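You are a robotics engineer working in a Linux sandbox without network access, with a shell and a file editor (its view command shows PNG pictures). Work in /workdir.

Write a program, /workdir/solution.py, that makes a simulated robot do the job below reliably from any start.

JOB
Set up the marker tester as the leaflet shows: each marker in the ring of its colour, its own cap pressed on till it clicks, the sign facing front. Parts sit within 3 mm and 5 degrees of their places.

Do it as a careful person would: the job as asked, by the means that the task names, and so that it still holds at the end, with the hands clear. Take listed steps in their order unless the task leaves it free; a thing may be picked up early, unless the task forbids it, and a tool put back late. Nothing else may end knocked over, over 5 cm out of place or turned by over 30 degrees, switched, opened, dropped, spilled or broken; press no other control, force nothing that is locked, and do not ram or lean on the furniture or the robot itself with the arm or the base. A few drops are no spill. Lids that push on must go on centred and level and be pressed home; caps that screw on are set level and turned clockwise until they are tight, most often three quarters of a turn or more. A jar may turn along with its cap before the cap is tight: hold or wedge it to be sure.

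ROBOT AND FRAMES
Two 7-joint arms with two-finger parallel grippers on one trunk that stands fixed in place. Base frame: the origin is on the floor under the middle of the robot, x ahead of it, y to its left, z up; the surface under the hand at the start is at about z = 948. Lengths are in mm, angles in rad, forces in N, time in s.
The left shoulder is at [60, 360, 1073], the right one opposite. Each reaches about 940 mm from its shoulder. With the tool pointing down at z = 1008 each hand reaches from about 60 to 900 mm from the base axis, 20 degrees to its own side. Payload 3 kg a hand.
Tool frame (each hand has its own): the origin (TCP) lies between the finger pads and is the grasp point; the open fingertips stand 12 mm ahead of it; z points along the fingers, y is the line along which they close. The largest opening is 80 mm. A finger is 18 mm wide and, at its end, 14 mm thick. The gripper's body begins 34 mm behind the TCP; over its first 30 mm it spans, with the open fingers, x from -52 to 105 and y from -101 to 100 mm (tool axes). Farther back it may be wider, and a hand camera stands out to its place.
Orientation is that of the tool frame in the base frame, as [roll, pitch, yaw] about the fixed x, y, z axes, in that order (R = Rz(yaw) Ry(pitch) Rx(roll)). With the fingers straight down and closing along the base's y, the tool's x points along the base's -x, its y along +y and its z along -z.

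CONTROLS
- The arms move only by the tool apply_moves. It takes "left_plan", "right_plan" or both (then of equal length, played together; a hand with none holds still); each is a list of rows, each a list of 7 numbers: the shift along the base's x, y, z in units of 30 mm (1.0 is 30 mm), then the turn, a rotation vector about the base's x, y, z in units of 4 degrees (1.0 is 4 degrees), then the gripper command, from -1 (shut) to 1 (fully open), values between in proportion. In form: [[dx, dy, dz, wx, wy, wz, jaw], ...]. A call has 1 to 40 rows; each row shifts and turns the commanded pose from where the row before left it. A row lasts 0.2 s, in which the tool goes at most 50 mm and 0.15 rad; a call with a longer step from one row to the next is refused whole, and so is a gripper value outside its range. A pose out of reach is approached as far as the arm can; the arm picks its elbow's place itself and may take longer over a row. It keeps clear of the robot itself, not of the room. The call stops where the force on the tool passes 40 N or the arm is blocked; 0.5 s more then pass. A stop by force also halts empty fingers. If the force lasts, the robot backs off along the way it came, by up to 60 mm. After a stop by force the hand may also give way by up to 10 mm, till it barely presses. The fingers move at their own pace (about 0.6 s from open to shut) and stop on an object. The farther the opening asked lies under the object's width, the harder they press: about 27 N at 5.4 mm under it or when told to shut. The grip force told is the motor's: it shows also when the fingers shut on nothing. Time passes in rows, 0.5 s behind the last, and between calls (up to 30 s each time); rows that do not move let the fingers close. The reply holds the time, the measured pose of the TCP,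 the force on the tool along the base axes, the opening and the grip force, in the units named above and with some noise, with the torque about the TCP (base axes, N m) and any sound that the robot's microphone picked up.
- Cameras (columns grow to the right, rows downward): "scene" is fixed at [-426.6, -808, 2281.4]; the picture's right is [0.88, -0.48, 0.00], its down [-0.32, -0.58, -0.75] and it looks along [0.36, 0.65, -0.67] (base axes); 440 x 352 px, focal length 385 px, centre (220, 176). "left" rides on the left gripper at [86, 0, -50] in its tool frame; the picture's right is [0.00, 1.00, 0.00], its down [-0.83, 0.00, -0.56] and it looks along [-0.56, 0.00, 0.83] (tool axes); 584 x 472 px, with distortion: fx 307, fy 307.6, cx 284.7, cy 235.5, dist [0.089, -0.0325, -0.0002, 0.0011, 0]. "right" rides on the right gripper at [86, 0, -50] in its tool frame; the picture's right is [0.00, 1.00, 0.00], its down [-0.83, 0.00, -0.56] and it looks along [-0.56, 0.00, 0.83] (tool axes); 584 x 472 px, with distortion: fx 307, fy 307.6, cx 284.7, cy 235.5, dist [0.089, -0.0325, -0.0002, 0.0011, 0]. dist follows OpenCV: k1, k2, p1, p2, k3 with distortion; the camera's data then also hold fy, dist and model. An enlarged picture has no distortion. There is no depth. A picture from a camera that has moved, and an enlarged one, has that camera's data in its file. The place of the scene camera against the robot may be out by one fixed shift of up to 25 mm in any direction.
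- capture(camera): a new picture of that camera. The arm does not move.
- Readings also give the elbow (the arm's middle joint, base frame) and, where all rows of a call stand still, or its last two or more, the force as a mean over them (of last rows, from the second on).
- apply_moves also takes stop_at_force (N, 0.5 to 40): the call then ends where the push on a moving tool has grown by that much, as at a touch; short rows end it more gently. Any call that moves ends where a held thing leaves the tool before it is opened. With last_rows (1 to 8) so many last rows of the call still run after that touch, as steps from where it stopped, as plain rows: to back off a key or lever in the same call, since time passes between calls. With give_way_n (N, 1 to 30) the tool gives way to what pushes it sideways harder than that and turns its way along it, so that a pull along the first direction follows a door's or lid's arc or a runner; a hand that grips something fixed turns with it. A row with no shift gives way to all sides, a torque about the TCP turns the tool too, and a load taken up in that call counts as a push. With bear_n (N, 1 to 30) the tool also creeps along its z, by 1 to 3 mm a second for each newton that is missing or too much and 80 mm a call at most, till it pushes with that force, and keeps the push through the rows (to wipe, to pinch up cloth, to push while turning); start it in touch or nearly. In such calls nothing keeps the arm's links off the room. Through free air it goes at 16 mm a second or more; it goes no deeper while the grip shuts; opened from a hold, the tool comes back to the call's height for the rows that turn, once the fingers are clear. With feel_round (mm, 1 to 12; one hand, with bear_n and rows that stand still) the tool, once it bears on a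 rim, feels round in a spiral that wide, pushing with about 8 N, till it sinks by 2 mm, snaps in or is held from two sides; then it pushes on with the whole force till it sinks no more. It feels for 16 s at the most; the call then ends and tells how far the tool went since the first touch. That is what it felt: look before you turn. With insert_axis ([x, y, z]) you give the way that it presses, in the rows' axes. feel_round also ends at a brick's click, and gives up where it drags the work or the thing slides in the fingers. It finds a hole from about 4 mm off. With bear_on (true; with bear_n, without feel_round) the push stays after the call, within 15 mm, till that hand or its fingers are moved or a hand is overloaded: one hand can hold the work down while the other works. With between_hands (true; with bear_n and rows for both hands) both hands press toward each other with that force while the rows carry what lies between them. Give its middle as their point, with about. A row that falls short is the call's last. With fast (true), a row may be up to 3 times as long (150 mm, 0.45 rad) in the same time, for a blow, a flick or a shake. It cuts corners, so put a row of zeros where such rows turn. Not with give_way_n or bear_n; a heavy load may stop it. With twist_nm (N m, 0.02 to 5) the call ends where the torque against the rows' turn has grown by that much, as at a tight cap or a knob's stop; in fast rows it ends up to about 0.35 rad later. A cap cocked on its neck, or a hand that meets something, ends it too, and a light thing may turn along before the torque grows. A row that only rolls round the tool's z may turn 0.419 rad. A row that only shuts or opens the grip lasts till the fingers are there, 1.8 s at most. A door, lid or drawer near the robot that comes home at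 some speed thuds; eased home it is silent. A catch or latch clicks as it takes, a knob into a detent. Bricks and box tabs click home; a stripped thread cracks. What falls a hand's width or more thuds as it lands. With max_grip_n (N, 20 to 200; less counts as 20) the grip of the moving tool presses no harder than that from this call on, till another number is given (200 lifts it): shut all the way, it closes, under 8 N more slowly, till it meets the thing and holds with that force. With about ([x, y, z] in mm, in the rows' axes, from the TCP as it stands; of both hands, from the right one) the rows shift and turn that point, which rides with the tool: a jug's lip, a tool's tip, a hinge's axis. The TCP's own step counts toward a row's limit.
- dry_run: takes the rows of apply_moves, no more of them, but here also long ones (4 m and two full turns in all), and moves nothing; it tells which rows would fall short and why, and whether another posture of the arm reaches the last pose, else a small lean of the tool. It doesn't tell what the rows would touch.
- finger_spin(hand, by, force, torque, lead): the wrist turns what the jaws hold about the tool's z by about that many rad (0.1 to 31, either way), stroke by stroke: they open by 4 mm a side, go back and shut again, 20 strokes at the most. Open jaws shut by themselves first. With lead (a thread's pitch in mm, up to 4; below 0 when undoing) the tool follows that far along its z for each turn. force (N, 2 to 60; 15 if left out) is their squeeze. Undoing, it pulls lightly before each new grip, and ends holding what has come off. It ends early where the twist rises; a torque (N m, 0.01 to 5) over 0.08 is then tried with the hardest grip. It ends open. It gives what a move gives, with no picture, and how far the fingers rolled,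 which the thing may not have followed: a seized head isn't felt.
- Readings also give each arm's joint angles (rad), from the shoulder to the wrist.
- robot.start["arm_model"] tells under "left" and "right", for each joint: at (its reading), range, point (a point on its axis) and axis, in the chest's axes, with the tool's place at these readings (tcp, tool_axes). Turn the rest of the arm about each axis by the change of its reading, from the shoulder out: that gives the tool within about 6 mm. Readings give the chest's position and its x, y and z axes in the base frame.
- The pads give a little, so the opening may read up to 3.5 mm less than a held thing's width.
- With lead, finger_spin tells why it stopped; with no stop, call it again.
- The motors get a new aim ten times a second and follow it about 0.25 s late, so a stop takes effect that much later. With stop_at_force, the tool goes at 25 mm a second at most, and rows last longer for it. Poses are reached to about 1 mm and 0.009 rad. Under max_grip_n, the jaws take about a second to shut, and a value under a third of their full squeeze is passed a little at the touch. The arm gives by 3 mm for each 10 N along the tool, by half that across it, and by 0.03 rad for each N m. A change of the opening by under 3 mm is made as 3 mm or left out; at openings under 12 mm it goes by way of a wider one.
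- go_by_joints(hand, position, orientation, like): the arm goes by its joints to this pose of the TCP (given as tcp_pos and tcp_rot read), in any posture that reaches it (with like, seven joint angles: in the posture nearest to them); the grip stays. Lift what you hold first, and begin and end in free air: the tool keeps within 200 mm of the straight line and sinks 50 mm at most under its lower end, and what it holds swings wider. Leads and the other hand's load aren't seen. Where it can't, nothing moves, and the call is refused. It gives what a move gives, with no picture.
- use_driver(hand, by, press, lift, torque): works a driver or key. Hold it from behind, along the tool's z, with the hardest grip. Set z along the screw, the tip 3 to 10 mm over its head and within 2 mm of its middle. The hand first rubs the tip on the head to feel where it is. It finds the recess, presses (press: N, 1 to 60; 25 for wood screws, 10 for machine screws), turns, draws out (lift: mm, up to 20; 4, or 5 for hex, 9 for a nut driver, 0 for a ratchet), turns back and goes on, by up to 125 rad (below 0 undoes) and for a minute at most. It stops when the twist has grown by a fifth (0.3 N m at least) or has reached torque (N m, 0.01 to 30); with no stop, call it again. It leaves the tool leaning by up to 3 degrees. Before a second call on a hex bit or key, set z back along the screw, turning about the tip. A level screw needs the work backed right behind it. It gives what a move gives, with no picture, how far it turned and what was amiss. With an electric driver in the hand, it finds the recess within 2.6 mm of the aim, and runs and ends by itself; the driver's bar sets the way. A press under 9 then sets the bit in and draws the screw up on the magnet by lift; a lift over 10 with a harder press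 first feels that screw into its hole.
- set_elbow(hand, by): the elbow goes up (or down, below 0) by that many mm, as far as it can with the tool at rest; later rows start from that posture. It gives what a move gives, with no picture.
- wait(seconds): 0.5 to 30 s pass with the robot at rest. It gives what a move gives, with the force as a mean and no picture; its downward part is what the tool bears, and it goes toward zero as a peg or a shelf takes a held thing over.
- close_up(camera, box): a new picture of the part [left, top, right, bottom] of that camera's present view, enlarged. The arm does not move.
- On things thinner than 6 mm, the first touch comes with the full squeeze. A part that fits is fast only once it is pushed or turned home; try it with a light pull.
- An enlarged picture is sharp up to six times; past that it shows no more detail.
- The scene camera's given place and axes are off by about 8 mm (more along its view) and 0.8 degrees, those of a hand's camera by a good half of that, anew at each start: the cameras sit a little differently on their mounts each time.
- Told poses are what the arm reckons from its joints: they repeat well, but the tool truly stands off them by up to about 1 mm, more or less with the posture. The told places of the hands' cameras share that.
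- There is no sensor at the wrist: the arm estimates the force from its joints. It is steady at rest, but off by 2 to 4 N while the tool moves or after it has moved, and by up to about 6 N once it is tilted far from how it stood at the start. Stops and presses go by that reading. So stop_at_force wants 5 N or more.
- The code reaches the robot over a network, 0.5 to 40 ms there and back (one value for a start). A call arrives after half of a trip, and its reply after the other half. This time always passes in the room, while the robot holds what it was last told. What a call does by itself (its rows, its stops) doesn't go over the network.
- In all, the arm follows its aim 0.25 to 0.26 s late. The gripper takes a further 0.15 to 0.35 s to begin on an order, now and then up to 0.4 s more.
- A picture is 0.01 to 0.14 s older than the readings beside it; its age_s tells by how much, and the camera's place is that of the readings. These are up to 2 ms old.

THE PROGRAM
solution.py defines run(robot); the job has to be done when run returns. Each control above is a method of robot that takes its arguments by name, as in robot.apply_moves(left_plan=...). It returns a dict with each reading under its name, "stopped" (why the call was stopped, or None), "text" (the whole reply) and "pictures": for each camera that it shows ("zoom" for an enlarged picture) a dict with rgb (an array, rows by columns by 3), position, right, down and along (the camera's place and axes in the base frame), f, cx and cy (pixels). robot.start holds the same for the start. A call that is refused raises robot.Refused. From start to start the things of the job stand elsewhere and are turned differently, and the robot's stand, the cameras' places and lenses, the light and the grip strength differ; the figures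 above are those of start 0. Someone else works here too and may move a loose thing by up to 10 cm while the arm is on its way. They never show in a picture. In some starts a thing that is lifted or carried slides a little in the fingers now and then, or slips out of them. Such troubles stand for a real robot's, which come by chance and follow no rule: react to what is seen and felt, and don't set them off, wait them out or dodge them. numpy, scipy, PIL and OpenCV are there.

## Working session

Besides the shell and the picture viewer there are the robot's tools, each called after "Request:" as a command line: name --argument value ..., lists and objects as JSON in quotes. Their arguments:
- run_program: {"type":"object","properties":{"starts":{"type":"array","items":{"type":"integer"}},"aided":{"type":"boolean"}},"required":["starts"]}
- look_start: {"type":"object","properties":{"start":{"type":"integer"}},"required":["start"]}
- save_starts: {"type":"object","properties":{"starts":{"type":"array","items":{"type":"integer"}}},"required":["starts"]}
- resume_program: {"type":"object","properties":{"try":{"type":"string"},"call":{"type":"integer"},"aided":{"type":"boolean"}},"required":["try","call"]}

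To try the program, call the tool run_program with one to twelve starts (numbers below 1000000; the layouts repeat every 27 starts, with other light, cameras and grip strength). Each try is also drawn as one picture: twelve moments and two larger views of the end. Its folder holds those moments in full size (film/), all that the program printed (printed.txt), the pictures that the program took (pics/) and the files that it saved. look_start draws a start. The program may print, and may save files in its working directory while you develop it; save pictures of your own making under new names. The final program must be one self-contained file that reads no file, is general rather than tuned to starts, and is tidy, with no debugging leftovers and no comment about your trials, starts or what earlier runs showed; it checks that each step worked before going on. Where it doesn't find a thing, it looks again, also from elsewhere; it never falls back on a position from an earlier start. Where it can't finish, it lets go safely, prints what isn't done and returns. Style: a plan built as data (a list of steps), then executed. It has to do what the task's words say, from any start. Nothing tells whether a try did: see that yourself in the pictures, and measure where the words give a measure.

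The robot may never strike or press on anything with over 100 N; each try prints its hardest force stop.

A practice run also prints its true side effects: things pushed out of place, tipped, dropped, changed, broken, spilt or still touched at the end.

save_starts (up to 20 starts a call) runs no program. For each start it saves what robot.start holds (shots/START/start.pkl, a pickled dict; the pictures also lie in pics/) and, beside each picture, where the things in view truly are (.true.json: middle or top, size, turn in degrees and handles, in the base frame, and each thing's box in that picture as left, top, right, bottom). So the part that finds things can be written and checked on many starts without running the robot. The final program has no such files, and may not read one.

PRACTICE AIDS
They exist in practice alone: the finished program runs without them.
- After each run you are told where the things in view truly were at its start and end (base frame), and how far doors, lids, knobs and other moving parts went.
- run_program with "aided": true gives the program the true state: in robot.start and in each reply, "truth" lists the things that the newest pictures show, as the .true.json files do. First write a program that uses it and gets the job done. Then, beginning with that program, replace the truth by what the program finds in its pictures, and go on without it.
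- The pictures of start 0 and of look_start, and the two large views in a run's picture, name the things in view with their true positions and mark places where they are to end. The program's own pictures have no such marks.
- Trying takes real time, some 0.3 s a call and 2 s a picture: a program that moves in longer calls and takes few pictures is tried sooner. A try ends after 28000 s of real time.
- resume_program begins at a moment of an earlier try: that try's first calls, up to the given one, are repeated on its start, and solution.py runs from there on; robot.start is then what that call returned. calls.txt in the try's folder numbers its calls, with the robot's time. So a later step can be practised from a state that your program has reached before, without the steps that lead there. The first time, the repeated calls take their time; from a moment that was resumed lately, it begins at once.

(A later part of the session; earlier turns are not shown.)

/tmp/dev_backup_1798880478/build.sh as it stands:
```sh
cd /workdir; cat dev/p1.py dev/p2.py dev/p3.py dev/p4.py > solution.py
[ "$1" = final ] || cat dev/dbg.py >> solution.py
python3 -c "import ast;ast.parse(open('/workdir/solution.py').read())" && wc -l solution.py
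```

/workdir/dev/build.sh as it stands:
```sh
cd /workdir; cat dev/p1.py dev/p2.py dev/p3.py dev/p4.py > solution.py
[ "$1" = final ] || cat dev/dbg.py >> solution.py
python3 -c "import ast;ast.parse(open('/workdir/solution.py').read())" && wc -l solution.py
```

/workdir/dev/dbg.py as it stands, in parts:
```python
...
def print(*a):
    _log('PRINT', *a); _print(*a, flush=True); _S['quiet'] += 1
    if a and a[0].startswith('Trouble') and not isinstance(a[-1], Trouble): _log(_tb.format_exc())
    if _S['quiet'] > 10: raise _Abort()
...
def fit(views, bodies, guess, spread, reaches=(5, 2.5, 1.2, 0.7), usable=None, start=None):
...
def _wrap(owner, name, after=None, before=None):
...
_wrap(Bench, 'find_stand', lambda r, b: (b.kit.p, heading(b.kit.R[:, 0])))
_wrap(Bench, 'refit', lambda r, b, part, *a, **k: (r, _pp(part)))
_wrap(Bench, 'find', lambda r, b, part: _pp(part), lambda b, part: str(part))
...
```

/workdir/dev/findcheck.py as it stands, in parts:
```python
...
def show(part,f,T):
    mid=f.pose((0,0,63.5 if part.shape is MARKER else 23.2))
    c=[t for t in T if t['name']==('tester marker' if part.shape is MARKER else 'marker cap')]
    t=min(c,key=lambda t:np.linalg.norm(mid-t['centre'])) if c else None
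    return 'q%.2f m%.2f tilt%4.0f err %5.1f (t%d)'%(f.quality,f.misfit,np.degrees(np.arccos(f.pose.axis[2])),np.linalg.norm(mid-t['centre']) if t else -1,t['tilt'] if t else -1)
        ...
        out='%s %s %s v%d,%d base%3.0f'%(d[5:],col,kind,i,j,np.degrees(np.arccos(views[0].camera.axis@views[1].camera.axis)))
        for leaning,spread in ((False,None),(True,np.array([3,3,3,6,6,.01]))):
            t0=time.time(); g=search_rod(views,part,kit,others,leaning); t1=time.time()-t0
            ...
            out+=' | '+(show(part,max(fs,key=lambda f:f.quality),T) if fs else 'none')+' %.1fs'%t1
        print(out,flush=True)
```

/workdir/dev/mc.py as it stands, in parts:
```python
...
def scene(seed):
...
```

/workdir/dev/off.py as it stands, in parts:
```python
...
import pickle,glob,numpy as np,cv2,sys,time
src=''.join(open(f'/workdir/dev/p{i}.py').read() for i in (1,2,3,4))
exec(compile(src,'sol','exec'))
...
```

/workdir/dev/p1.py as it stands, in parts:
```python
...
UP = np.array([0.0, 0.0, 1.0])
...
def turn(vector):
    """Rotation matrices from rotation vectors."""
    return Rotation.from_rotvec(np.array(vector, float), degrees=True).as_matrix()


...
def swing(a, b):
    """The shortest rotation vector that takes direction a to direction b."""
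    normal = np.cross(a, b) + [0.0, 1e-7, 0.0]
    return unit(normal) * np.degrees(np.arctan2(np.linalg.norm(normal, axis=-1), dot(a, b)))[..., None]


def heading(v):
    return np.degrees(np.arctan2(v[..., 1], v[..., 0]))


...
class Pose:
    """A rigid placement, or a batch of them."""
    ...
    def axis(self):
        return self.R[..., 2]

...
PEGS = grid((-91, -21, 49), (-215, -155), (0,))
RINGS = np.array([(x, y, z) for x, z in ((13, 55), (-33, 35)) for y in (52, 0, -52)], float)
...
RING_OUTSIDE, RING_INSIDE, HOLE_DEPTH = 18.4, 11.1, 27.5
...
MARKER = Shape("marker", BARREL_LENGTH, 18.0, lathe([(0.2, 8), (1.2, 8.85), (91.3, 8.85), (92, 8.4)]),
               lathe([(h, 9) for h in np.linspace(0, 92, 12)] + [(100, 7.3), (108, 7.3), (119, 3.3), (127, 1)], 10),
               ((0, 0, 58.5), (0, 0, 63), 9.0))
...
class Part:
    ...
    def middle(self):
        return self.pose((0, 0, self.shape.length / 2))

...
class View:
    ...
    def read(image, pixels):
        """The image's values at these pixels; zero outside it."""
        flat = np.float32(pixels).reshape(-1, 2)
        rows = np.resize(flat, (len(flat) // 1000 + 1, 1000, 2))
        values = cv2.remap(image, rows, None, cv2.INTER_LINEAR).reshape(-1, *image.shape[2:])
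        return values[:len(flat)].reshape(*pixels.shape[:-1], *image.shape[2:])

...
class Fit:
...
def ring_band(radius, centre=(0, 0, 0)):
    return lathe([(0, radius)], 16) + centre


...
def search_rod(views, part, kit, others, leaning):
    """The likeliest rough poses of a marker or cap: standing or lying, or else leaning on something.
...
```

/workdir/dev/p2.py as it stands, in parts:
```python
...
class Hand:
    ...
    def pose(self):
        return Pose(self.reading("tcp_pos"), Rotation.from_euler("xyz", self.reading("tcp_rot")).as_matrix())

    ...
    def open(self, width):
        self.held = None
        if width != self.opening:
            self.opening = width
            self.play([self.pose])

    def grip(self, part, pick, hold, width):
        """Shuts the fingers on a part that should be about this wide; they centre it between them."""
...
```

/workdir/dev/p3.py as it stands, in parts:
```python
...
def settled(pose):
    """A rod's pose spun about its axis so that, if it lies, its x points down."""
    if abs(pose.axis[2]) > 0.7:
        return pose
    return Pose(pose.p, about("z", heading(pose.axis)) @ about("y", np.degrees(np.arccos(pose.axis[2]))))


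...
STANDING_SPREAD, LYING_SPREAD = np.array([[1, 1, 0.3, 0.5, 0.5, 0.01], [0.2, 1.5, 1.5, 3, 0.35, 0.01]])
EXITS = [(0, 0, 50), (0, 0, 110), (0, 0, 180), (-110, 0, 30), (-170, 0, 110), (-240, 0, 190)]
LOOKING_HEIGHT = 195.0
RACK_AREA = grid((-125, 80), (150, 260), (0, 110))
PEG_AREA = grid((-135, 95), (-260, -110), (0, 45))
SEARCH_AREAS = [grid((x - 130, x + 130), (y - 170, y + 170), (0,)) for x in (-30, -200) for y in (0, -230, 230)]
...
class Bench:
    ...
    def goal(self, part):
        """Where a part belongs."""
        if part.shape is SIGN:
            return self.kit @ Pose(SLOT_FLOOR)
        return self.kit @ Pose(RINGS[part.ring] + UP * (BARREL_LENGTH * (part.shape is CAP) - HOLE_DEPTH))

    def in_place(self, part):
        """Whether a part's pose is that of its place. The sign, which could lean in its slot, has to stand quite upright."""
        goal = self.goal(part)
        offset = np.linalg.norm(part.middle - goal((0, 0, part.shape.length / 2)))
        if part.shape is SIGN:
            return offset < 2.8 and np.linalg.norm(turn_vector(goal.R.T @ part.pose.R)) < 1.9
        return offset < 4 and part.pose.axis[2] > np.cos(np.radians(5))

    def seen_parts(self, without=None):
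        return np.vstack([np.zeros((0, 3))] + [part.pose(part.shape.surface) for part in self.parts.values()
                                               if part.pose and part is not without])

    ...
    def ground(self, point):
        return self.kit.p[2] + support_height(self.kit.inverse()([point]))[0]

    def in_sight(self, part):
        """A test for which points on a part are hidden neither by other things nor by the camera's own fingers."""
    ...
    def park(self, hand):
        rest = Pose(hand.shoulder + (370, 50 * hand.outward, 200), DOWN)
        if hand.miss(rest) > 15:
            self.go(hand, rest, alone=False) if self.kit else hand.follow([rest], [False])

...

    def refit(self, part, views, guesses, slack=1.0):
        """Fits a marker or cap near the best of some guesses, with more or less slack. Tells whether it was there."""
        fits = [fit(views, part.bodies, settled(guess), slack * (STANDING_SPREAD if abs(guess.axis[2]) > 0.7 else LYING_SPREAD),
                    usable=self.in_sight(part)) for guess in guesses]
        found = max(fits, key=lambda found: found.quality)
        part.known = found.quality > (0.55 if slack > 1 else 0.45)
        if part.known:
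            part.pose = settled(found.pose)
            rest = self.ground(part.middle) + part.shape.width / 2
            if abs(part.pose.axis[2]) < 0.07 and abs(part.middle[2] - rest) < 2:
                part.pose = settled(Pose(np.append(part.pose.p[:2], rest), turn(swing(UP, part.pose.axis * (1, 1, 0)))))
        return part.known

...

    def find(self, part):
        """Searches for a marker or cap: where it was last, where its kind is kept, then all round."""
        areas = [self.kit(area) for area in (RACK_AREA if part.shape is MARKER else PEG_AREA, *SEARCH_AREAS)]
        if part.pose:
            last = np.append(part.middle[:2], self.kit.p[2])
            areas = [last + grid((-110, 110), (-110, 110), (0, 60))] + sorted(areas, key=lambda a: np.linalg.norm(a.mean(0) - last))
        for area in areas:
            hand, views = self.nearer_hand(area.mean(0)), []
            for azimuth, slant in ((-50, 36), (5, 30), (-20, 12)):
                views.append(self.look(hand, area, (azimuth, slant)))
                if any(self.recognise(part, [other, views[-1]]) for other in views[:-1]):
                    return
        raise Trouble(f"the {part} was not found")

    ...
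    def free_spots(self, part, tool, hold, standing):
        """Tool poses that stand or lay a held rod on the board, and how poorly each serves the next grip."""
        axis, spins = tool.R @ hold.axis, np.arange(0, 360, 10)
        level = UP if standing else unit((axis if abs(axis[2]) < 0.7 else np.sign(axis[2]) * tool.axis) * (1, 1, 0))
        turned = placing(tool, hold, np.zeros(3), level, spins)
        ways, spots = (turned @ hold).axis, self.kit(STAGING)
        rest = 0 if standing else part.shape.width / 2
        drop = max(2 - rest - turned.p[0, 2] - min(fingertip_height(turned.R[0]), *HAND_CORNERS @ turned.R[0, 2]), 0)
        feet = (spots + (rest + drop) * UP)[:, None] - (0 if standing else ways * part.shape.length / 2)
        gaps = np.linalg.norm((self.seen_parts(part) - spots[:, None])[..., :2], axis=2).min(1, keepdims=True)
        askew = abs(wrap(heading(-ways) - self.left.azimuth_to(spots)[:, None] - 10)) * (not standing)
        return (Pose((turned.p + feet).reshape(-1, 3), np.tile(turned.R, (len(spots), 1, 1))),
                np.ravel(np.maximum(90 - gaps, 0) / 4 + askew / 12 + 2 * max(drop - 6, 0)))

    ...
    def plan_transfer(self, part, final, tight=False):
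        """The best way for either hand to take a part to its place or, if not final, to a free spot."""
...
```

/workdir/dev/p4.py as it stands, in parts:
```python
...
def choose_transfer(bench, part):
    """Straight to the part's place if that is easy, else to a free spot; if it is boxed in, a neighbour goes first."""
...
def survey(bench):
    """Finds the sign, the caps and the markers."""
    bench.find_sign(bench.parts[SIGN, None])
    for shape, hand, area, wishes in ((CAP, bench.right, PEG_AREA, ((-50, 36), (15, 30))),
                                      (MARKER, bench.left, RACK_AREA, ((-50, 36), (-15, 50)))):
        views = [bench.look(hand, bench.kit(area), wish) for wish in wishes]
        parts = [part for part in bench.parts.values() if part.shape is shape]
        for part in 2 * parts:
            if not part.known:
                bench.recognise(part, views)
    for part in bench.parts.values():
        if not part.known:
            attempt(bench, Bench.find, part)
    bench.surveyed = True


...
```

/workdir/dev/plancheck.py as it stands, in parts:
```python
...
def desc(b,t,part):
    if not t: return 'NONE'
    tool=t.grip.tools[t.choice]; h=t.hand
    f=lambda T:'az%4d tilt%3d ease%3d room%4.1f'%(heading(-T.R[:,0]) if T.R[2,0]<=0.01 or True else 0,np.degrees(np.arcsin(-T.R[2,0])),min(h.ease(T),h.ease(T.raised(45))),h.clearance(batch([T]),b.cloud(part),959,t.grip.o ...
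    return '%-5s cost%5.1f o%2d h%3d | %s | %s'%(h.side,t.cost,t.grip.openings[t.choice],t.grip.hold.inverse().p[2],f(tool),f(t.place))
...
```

```bash
cd /workdir; python3 - <<'E'
def sub(f,a,b):
    s=open(f).read(); assert s.count(a)==1,(f,a,s.count(a)); open(f,'w').write(s.replace(a,b))
p1,p2,p3,p4=[f'dev/p{i}.py' for i in (1,2,3,4)]
s=open(p3).read()
a=s.index('    def refit(self'); b=s.index('    def find(self')
new='''    def best_fit(self, part, views, guesses, slack=1.0):
        """Fits a marker or cap near the best of some guesses, with more or less slack."""
        fits = [fit(views, part.bodies, settled(guess), slack * (STANDING_SPREAD if abs(guess.axis[2]) > 0.7 else LYING_SPREAD),
                    usable=self.in_sight(part)) for guess in guesses]
        return max(fits, key=lambda found: found.quality)

    def accept(self, part, found, least):
        """Takes a fit for a marker's or cap's pose if its quality is more than the least. Tells whether it was."""
        part.known = found.quality > least
        if part.known:
            part.pose = settled(found.pose)
            rest = self.ground(part.middle) + part.shape.width / 2
            if abs(part.pose.axis[2]) < 0.07 and abs(part.middle[2] - rest) < 2:
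                part.pose = settled(Pose(np.append(part.pose.p[:2], rest), turn(swing(UP, part.pose.axis * (1, 1, 0)))))
        return part.known

    def confirm(self, part, views):
        """Tells whether a marker or cap is still where it was, and corrects its pose."""
        guesses = [part.pose @ Pose((0, 0, slide)) for slide in ((0,) if part.upright else (0, -8, 8))]
        return self.accept(part, self.best_fit(part, views, guesses), 0.45)

    def recognise(self, part, views, may_lean):
        """Looks for a marker or cap in these pictures. Tells whether it is there."""
        others = [self.kit(ring_band(RING_OUTSIDE + 2, RINGS[part.ring]))]
        others += [other.pose(other.shape.surface) for other in self.parts.values()
                   if other.known and other.colour == part.colour]
        guesses = search_rod(views, part, self.kit, others, False) + [self.goal(part)]
        found = self.best_fit(part, views, guesses, 2.5)
        if found.quality < (0.8 if may_lean else RECOGNISED):
            guesses += search_rod(views, part, self.kit, others, True) if may_lean else []
            freer = self.best_fit(part, views, guesses, 10)
            leans = 0.14 < abs(freer.pose.axis[2]) < 0.99
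            if found.quality < RECOGNISED or leans and freer.quality > found.quality + 0.08:
                found = freer
        if self.accept(part, found, RECOGNISED):
            on_peg = np.linalg.norm(self.kit(PEGS) - part.pose.p, axis=1).min() < 5
            part.ends_known = part.shape is MARKER or (part.upright and on_peg) or self.in_place(part)
        return part.known

'''
open(p3,'w').write(s[:a]+new+s[b:])
sub(p3,"self.recognise(part, [other, views[-1]])","self.recognise(part, [other, views[-1]], may_lean=True)")
sub(p4,"bench.recognise(part, views)","bench.recognise(part, views, may_lean=False)")
sub(p3,"LOOKING_HEIGHT = 195.0\n","LOOKING_HEIGHT = 195.0\nRECOGNISED = 0.55    # the quality of a fit from which a thing counts as found\n")
sub('dev/dbg.py',"_wrap(Bench, 'refit',","_wrap(Bench, 'accept',")
s=open('dev/findcheck.py').read()
a=s.index("        for leaning,spread in"); b=s.index("        print(out,flush")
s=s[:a]+"        t0=time.time(); ok=b.recognise(part,views,True); out+=' '+(show(part,Fit(part.pose),T) if ok else 'none')+' %.1fs'%(time.time()-t0)\n"+s[b:]
open('dev/findcheck.py','w').write(s)
E
timeout 550 python3 dev/findcheck.py runs/020_start{29,31,36,37,40} runs/019_start{13,20} | cut -c1-150;  cat /tmp/mcA.txt | grep -c . ; grep FAIL /tmp/mcA.txt
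```

```text
020_start29 green marker v43,44 base 36 q0.00 m1.00 tilt  90 err   1.3 (t90) 3.6s
020_start29 green marker v49,50 base 35 q0.00 m1.00 tilt  65 err   2.1 (t65) 2.6s
020_start29 green marker v49,51 base 21 q0.00 m1.00 tilt  65 err   3.7 (t65) 3.7s
020_start29 green marker v50,51 base 14 q0.00 m1.00 tilt  63 err   4.0 (t65) 2.4s
020_start29 green marker v52,53 base 35 q0.00 m1.00 tilt  65 err   3.1 (t65) 2.5s
020_start29 green marker v52,54 base 28 q0.00 m1.00 tilt  64 err   1.5 (t65) 2.8s
020_start29 green marker v56,57 base 36 q0.00 m1.00 tilt  66 err   1.6 (t67) 2.9s
020_start29 green marker v59,60 base 36 q0.00 m1.00 tilt  66 err   1.2 (t67) 4.0s
020_start29 green marker v59,61 base 34 q0.00 m1.00 tilt  66 err   1.5 (t67) 3.8s
020_start29 green marker v60,61 base 12 q0.00 m1.00 tilt  90 err  26.3 (t67) 2.6s
020_start31 red cap v55,56 base 35 q0.00 m1.00 tilt  90 err   2.0 (t90) 0.5s
020_start36 blue cap v43,44 base 32 q0.00 m1.00 tilt  90 err   0.9 (t90) 0.5s
020_start36 red cap v63,64 base 35 q0.00 m1.00 tilt  90 err   1.0 (t90) 0.4s
020_start37 orange cap v51,52 base 33 q0.00 m1.00 tilt  90 err   0.6 (t90) 0.3s
020_start40 blue cap v41,42 base 25 none 0.0s
020_start40 blue cap v41,43 base 24 none 0.0s
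020_start40 blue cap v42,43 base  1 none 0.1s
020_start40 blue cap v44,45 base 34 none 0.2s
020_start40 blue cap v44,46 base 33 none 0.6s
020_start40 blue cap v45,46 base 12 none 0.1s
020_start40 blue cap v47,48 base 33 none 1.8s
020_start40 blue cap v47,49 base 21 none 1.5s
020_start40 blue cap v48,49 base 13 none 0.1s
020_start40 blue cap v50,51 base 35 none 1.2s
020_start40 blue cap v50,52 base 27 none 0.9s
020_start40 blue cap v51,52 base 13 q0.00 m1.00 tilt   1 err  85.1 (t0) 1.1s
020_start40 blue cap v53,54 base 24 none 0.2s
020_start40 blue cap v53,55 base 16 none 0.2s
020_start40 blue cap v54,55 base 12 none 0.3s
020_start40 blue cap v56,57 base 33 none 0.5s
020_start40 blue cap v56,58 base 31 none 0.3s
020_start40 blue cap v57,58 base 13 none 0.2s
020_start40 blue cap v59,60 base 35 q0.00 m1.00 tilt   1 err  77.5 (t0) 1.7s
020_start40 blue cap v59,61 base 28 none 1.0s
020_start40 blue cap v60,61 base 13 none 1.7s
020_start40 blue cap v62,63 base 35 none 0.2s
020_start40 blue cap v62,64 base 32 none 0.0s
020_start40 blue cap v63,64 base 25 none 0.0s
020_start40 blue cap v65,66 base 25 none 0.1s
020_start40 blue cap v65,67 base 25 none 0.1s
020_start40 blue cap v66,67 base  0 none 0.3s
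020_start40 blue cap v68,69 base 35 none 0.5s
020_start40 blue cap v68,70 base 33 none 0.5s
020_start40 blue cap v69,70 base 12 none 0.1s
020_start40 blue cap v71,72 base 34 none 2.0s
020_start40 blue cap v71,73 base 21 none 2.1s
020_start40 blue cap v72,73 base 14 none 0.1s
020_start40 blue cap v74,75 base 35 none 1.0s
020_start40 blue cap v74,76 base 27 none 1.3s
020_start40 blue cap v75,76 base 14 q0.00 m1.00 tilt   1 err  84.7 (t0) 0.8s
020_start40 blue cap v77,78 base 25 none 0.2s
020_start40 blue cap v77,79 base 16 none 0.3s
020_start40 blue cap v78,79 base 12 none 0.3s
020_start40 blue cap v80,81 base 32 none 0.5s
020_start40 blue cap v80,82 base 31 none 0.1s
020_start40 blue cap v81,82 base 13 none 0.0s
020_start40 blue cap v83,84 base 35 q0.00 m1.00 tilt   3 err  75.4 (t0) 1.0s
020_start40 blue cap v83,85 base 27 none 0.9s
020_start40 blue cap v84,85 base 14 none 1.1s
020_start40 blue cap v86,87 base 35 none 0.2s
020_start40 blue cap v86,88 base 31 none 0.3s
020_start40 blue cap v87,88 base 24 none 0.3s
020_start40 blue cap v89,90 base 24 none 0.3s
020_start40 blue cap v89,91 base 25 none 0.3s
020_start40 blue cap v90,91 base  0 none 0.2s
020_start40 blue cap v92,93 base 35 none 0.3s
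020_start40 blue cap v92,94 base 33 none 0.4s
020_start40 blue cap v93,94 base 12 none 0.0s
020_start40 blue cap v95,96 base 34 none 1.6s
020_start40 blue cap v95,97 base 21 none 2.7s
020_start40 blue cap v96,97 base 14 none 0.5s
020_start40 blue cap v98,99 base 35 q0.00 m1.00 tilt   1 err  82.0 (t0) 1.6s
020_start40 blue cap v98,100 base 27 none 1.0s
020_start40 blue cap v99,100 base 14 q0.00 m1.00 tilt   1 err  84.6 (t0) 1.1s
020_start40 blue cap v101,102 base 25 none 0.0s
020_start40 blue cap v101,103 base 15 none 0.2s
020_start40 blue cap v102,103 base 13 none 0.3s
020_start40 blue cap v104,105 base 33 none 0.4s
020_start40 blue cap v104,106 base 31 none 0.2s
020_start40 blue cap v105,106 base 13 none 0.0s
020_start40 blue cap v107,108 base 35 q0.00 m1.00 tilt   2 err  75.0 (t0) 1.1s
020_start40 blue cap v107,109 base 27 q0.00 m1.00 tilt   2 err  78.5 (t0) 1.1s
020_start40 blue cap v108,109 base 14 none 1.0s
020_start40 blue cap v110,111 base 35 none 0.0s
020_start40 blue cap v110,112 base 31 none 0.1s
020_start40 blue cap v111,112 base 25 none 0.1s
020_start40 blue cap v113,114 base 25 none 0.1s
020_start40 blue cap v113,115 base 25 none 0.3s
020_start40 blue cap v114,115 base  0 none 0.4s
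020_start40 blue cap v116,117 base 35 none 0.3s
020_start40 blue cap v116,118 base 33 none 0.3s
020_start40 blue cap v117,118 base 12 none 0.3s
25
  18 L10 blue   x 863 y-165 (kit  122 -225) h  52 | CLEAR r c9 o31 FAIL there is no room to take the blue cap 3s
  21 L 8 red    x 860 y-157 (kit  119 -217) h-113 FAIL there is no room to take the red cap 1s
  22 L20 black  x 724 y-242 (kit  -16 -252) h 173 | CLEAR r c9 o31 FAIL there is no room to take the black cap 3sTraceback (most recent call last):
  File "/workdir/dev/findcheck.py", line 22, in <module>
    views=[load(d,i),load(d,j)]; b.kit=kit
           ~~~~^^^^^
  File "/workdir/dev/findcheck.py", line 5, in load
    k=pickle.load(open(f'{d}/v{n:03d}.pkl','rb')); v=View(k['picture'],k['mount'],k['gain']); v.tool=Pose(*k['tool']); v.opening=k['opening']; v.truth=k['truth']; return v
                  ~~~~^^^^^^^^^^^^^^^^^^^^^^^^^^
FileNotFoundError: [Errno 2] No such file or directory: 'runs/020_start40/v119.pkl'
```

```bash
cd /workdir; for d in runs/019_start{13,17,2,20,5,8} runs/020_start{31,36,37,45,46}; do echo "== $d"; python3 - $d <<'E'
import sys,re
L=open(sys.argv[1]+'/log.txt').read().split('\n'); last={}; why=''
for l in L:
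    if 'PRINT' in l: why=l.split('PRINT')[1][:70]
    if m:=re.search(r"refit -> \(np.True_, '(\w+ \w+) at (\[.*?\]) tilt (\S+) head (\S+)",l):
        if not why: last[m[1]]=m.groups()[1:]
    if m:=re.search(r"find -> (\w+ \w+) at (\[.*?\]) tilt (\S+) head (\S+)",l):
        print(l[:7],m[1],last.get(m[1]),'->',m.groups()[1:],'|',why); why=''; last[m[1]]=m.groups()[1:]
E
done 2>&1 | cut -c1-220 | sed 's/  */ /g'; cat /tmp/mcA.txt | cut -c1-130
```

```text
== runs/019_start13
[ 280 blue cap ('[799.1 -11.3 969.5]', '90.0', '30') -> ('[799. -11.1 969.5]', '90.0', '29') | Trouble: there is no room to take the blue cap
[ 288 blue cap ('[798.4 -11.8 969.5]', '90.0', '30') -> ('[798.9 -11.1 969.5]', '90.0', '30') | Trouble: there is no room to take the blue cap
[ 297 blue cap ('[799. -11.2 969.5]', '90.0', '30') -> ('[799. -11.4 969.5]', '90.0', '30') | Trouble: there is no room to take the blue cap
[ 306 blue cap ('[798.6 -11.8 969.5]', '90.0', '30') -> ('[799.2 -11.5 969.5]', '90.0', '29') | Trouble: there is no room to take the blue cap
[ 314 blue cap ('[798.8 -11.9 969.5]', '90.0', '30') -> ('[799.2 -11.1 969.5]', '90.0', '29') | Trouble: there is no room to take the blue cap
== runs/019_start17
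[ 321 blue cap ('[792.3 -67.7 968.9]', '90.0', '134') -> ('[612.1 40.3 968.9]', '90.0', '125') | Trouble: the blue cap is no longer where it was
== runs/019_start2
[ 267 blue cap ('[ 793.8 -121.7 968.7]', '90.0', '-37') -> ('[ 795.5 -119.3 968.7]', '90.0', '142') | Trouble: the right hand found no route
[ 303 blue cap ('[ 796.3 -118.6 968.7]', '90.0', '-38') -> ('[ 793.2 -122. 968.7]', '90.0', '143') | Trouble: the right hand found no route
[ 340 blue cap ('[ 794. -121.5 968.7]', '90.0', '-37') -> ('[ 794.6 -120.2 968.7]', '90.0', '143') | Trouble: the right hand found no route
[ 377 blue cap ('[ 795.4 -119.8 968.7]', '90.0', '-38') -> ('[ 795.8 -118.5 968.7]', '90.0', '142') | Trouble: the right hand found no route
[ 412 blue cap ('[ 796.9 -117.9 968.7]', '90.0', '-38') -> ('[ 797.6 -117. 968.7]', '90.0', '142') | Trouble: the right hand found no route
== runs/019_start20
[ 425 orange cap ('[ 634.2 -158.8 968.5]', '90.0', '122') -> ('[ 612.7 -174.7 968.5]', '90.0', '99') | Trouble: the orange cap is no longer where it was
[ 542 orange cap ('[ 613.7 -173.9 968.5]', '90.0', '-81') -> ('[ 707.6 9.6 1081.2]', '0.3', '24') | Trouble: the orange cap is not seen in the fingers
[ 570 orange cap ('[ 707.7 9.2 1081.5]', '0.3', '-40') -> ('[ 707.9 9.2 1080.9]', '0.4', '-1') | Trouble: the orange cap did not click
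[ 600 orange cap ('[ 708.1 8.8 1081.3]', '0.5', '-47') -> ('[ 707.8 9.1 1080.3]', '0.5', '-6') | Trouble: the orange cap did not click
[ 630 orange cap ('[ 708.2 8.8 1080.7]', '0.7', '-40') -> ('[ 708. 9. 1081.]', '0.3', '27') | Trouble: the orange cap did not click
== runs/019_start5
[ 495 red cap ('[ 801.6 -122. 968.9]', '90.0', '-129') -> ('[602.3 36.3 968.9]', '90.0', '80') | Trouble: the red cap is no longer where it was
== runs/019_start8
[ 186 purple cap ('[ 634.3 -138.8 968.9]', '90.0', '26') -> ('[ 678.8 -121.6 968.9]', '90.0', '25') | Trouble: the purple cap is no longer where it was
[ 323 purple cap ('[ 678.2 -121.9 968.9]', '90.0', '-155') -> ('[611.1 85.6 968.9]', '90.0', '-15') | Trouble: the purple cap is no longer where it was
== runs/020_start31
[ 474 red cap ('[ 776.4 -196.3 968.8]', '90.0', '44') -> ('[ 751.9 -158.7 968.8]', '90.0', '173') | Trouble: the red cap is no longer where it was
== runs/020_start36
[ 337 blue cap ('[773.5 -99.2 969.1]', '90.0', '99') -> ('[ 766.3 -100.5 969.1]', '90.0', '134') | Trouble: the fingers shut to 30.9 mm on the blue cap
[ 597 red cap ('[ 787.3 -157.6 981.8]', '0.3', '138') -> ('[ 684.5 -128.9 969.1]', '90.0', '54') | Trouble: the red cap slipped out of the fingers
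== runs/020_start37
[ 450 orange cap ('[ 642.7 -111.1 969.1]', '90.0', '-51') -> ('[600.6 -28. 969.1]', '90.0', '149') | Trouble: the orange cap is no longer where it was
== runs/020_start45
[ 245 black cap ('[ 709.6 -139.2 968.4]', '90.0', '30') -> ('[ 736.8 -126.8 968.4]', '90.0', '27') | Trouble: the black cap is no longer where it was
== runs/020_start46
[ 490 green cap ('[706. -5.5 968.9]', '90.0', '147') -> ('[611.7 97.4 968.9]', '90.0', '167') | Trouble: the green cap is no longer where it was
   0 L22 black  x 705 y -90 (kit  -35 -200) h  30 | r r c15 o54 | F r c9 o27  2s
   1 L12 red    x 741 y-177 (kit    0 -187) h  11 | r r c12 o54 | F l c10 o27  2s
   2 L22 black  x 680 y  -9 (kit  -60 -119) h-173 | r l c12 o58 | F l c9 o27  2s
   3 L21 green  x 681 y-118 (kit  -59 -178) h  53 | r r c14 o30 | F r c9 o27  6s
   4 L19 green  x 703 y  -6 (kit  -37 -166) h 148 | r r c14 o54 | F r c9 o27  3s
   5 L18 green  x 616 y -46 (kit -124 -106) h  66 | r r c10 o27 | F r c9 o27  14s
   6 L12 red    x 841 y-191 (kit  100 -201) h-152 | r r c25 o27 | F l c10 o27  6s
   7 L16 orange x 679 y-125 (kit  -61 -185) h  42 | r r c13 o27 | F r c10 o27  5s
   8 L19 purple x 641 y -72 (kit  -99 -232) h -44 | r l c17 o27 | F l c9 o27  6s
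   9 L11 orange x 648 y  84 (kit  -92  -75) h -38 | r l c17 o30 | F l c8 o27  16s
  10 L20 orange x 657 y -75 (kit  -83  -85) h -80 | r r c13 o58 | F r c9 o27  3s
  11 L21 green  x 718 y-126 (kit  -22 -186) h  26 | r r c11 o54 | F r c9 o27  2s
  12 L16 orange x 665 y-111 (kit  -75 -171) h  23 | r r c13 o27 | F r c10 o27  6s
  13 L22 black  x 721 y-128 (kit  -19 -238) h   5 | r r c22 o58 | F r c9 o27  2s
  14 L 4 red    x 709 y-181 (kit  -31 -191) h-122 | r r c13 o27 | F l c10 o27  5s
  15 L18 green  x 692 y -65 (kit  -48 -125) h-132 | F l c16 o27  13s
  16 L14 green  x 695 y-117 (kit  -45 -177) h 115 | r r c13 o27 | F r c9 o27  8s
  17 L20 orange x 594 y-123 (kit -146 -133) h 127 | F r c11 o27  0s
  18 L10 blue   x 863 y-165 (kit  122 -225) h  52 | CLEAR r c9 o31 FAIL there is no room to take the blue cap 3s
  19 L15 green  x 757 y   4 (kit   16 -155) h -40 | r l c18 o54 | F l c9 o27  4s
  20 L 7 blue   x 793 y-167 (kit   52 -177) h 139 | r r c15 o54 | F l c10 o27  1s
  21 L 8 red    x 860 y-157 (kit  119 -217) h-113 FAIL there is no room to take the red cap 1s
  22 L20 black  x 724 y-242 (kit  -16 -252) h 173 | CLEAR r c9 o31 FAIL there is no room to take the black cap 3s
  23 L 0 orange x 618 y-137 (kit -122 -197) h -21 | r r c10 o27 | F r c9 o27  16s
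  24 L10 blue   x 786 y-114 (kit   45 -174) h  26 | r r c22 o58 | F l c11 o27  2s
  25 L13 blue   x 835 y  -9 (kit   94 -169) h  22 | CLEAR l c13 o31 | r l c24 o48 | r l c10 o54 | r l c10 o54 | r l c10 o54 | r l 
  26 L13 purple x 668 y -61 (kit  -72 -221) h  43 | r r c15 o54 | F l c9 o27  3s
  27 L 0 orange x 643 y-134 (kit  -97 -194) h 163 | F l c14 o27  2s
  28 L17 purple x 668 y-146 (kit  -72 -206) h  92 | r l c17 o27 | F l c8 o27  3s
  29 L 1 red    x 830 y -63 (kit   89 -223) h -69 FAIL there is no room to take the red cap 1s
  30 L 2 blue   x 768 y-113 (kit   27 -123) h 146 | r r c15 o63 | F l c10 o27  2s
```

```bash
cd /workdir; pkill -f dev/mc.py; cat > /tmp/t2.py <<'E'
import sys; S=int(sys.argv[1]); sys.argv=['x']
exec(open('/workdir/dev/mc.py').read().split("if __name__=='__main__':\n    for seed")[0])
n,b,part=scene(S)
for h in b.hands: b.park(h)
for step in range(4):
    d=b.plan_transfer(part,True); print('direct',desc(b,d,part))
    t=choose_transfer(b,part); q=t.part; print(q,t.final,desc(b,t,q))
    q.pose=settled(t.place@t.grip.hold); print('   ->',q.middle.round(),heading(q.pose.axis).round(),q.pose.axis.round(2))
    if t.final: break
E
python3 /tmp/t2.py 25
```

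```text
direct NONE
red cap False left  cost 13.3 o31 h 34 | az -59 tilt 29 ease 42 room 3.7 | az -19 tilt 29 ease117 room25.1
   -> [611. 190. 982.] 40.0 [0. 0. 1.]
direct NONE
blue cap False left  cost 24.7 o48 h 14 | az 162 tilt-19 ease 13 room 9.0 | az -17 tilt-19 ease 79 room 7.6
   -> [611.  90. 969.] 162.0 [-0.95  0.31 -0.  ]
direct NONE
blue cap False left  cost 11.5 o54 h 23 | az-107 tilt  0 ease109 room 8.0 | az-107 tilt  0 ease109 room 8.0
   -> [611.  90. 969.] 162.0 [-0.95  0.31  0.  ]
direct NONE
blue cap False left  cost 11.5 o54 h 23 | az-107 tilt  0 ease109 room 8.0 | az-107 tilt  0 ease109 room 8.0
   -> [611.  90. 969.] 162.0 [-0.95  0.31  0.  ]
```

```bash
cd /workdir; python3 - <<'E'
def sub(f,a,b):
    s=open(f).read(); assert s.count(a)==1,(f,a,s.count(a)); open(f,'w').write(s.replace(a,b))
p1,p2,p3,p4=[f'dev/p{i}.py' for i in (1,2,3,4)]
sub(p3,"""        gaps = np.linalg.norm((self.seen_parts(part) - spots[:, None])[..., :2], axis=2).min(1, keepdims=True)
""","""        loose = [other.middle for other in self.parts.values() if other.pose and not other.done]
        gaps = np.linalg.norm((loose - spots[:, None])[..., :2], axis=2).min(1, keepdims=True)
""")
sub(p3,"np.maximum(90 - gaps, 0) / 4 +","np.maximum(125 - gaps, 0) / 6 +")
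E
python3 /tmp/t2.py 25; sed -n '/def free_spots/,/def rate_places/p' dev/p3.py
```

```text
direct NONE
red cap False left  cost 13.3 o31 h 34 | az -59 tilt 29 ease 42 room 3.7 | az -19 tilt 29 ease117 room25.1
   -> [611. 190. 982.] 40.0 [0. 0. 1.]
direct NONE
blue cap False left  cost 28.4 o48 h 14 | az 162 tilt-19 ease 13 room 9.0 | az -17 tilt-19 ease 79 room 7.6
   -> [611.  90. 969.] 162.0 [-0.95  0.31 -0.  ]
direct NONE
blue cap False left  cost 22.6 o54 h 23 | az-107 tilt  0 ease109 room 8.0 | az -97 tilt  0 ease111 room 8.0
   -> [611. 140. 969.] 172.0 [-0.99  0.14  0.  ]
direct left  cost 10.8 o27 h 36 | az 172 tilt-49 ease 44 room 5.9 | az -17 tilt 40 ease120 room 9.9
blue cap True left  cost 10.8 o27 h 36 | az 172 tilt-49 ease 44 room 5.9 | az -17 tilt 40 ease120 room 9.9
   -> [ 754.  212. 1102.] -108.0 [-0. -0.  1.]
    def free_spots(self, part, tool, hold, standing):
        """Tool poses that stand or lay a held rod on the board, and how poorly each serves the next grip."""
        axis, spins = tool.R @ hold.axis, np.arange(0, 360, 10)
        level = UP if standing else unit((axis if abs(axis[2]) < 0.7 else np.sign(axis[2]) * tool.axis) * (1, 1, 0))
        turned = placing(tool, hold, np.zeros(3), level, spins)
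        ways, spots = (turned @ hold).axis, self.kit(STAGING)
        rest = 0 if standing else part.shape.width / 2
        drop = max(2 - rest - turned.p[0, 2] - min(fingertip_height(turned.R[0]), *HAND_CORNERS @ turned.R[0, 2]), 0)
        feet = (spots + (rest + drop) * UP)[:, None] - (0 if standing else ways * part.shape.length / 2)
        loose = [other.middle for other in self.parts.values() if other.pose and not other.done]
        gaps = np.linalg.norm((loose - spots[:, None])[..., :2], axis=2).min(1, keepdims=True)
        askew = abs(wrap(heading(-ways) - self.left.azimuth_to(spots)[:, None] - 10)) * (not standing)
        return (Pose((turned.p + feet).reshape(-1, 3), np.tile(turned.R, (len(spots), 1, 1))),
                np.ravel(np.maximum(125 - gaps, 0) / 6 + askew / 12 + 2 * max(drop - 6, 0)))

    def rate_places(self, hand, part, tool, hold, width, final):
```

```bash
cd /workdir; sh dev/build.sh; du -sh runs; df -h /workdir | tail -1
```

```text
1688 solution.py
1.9G	runs
/dev/vda        252G  3.4G   78G   5% /
```

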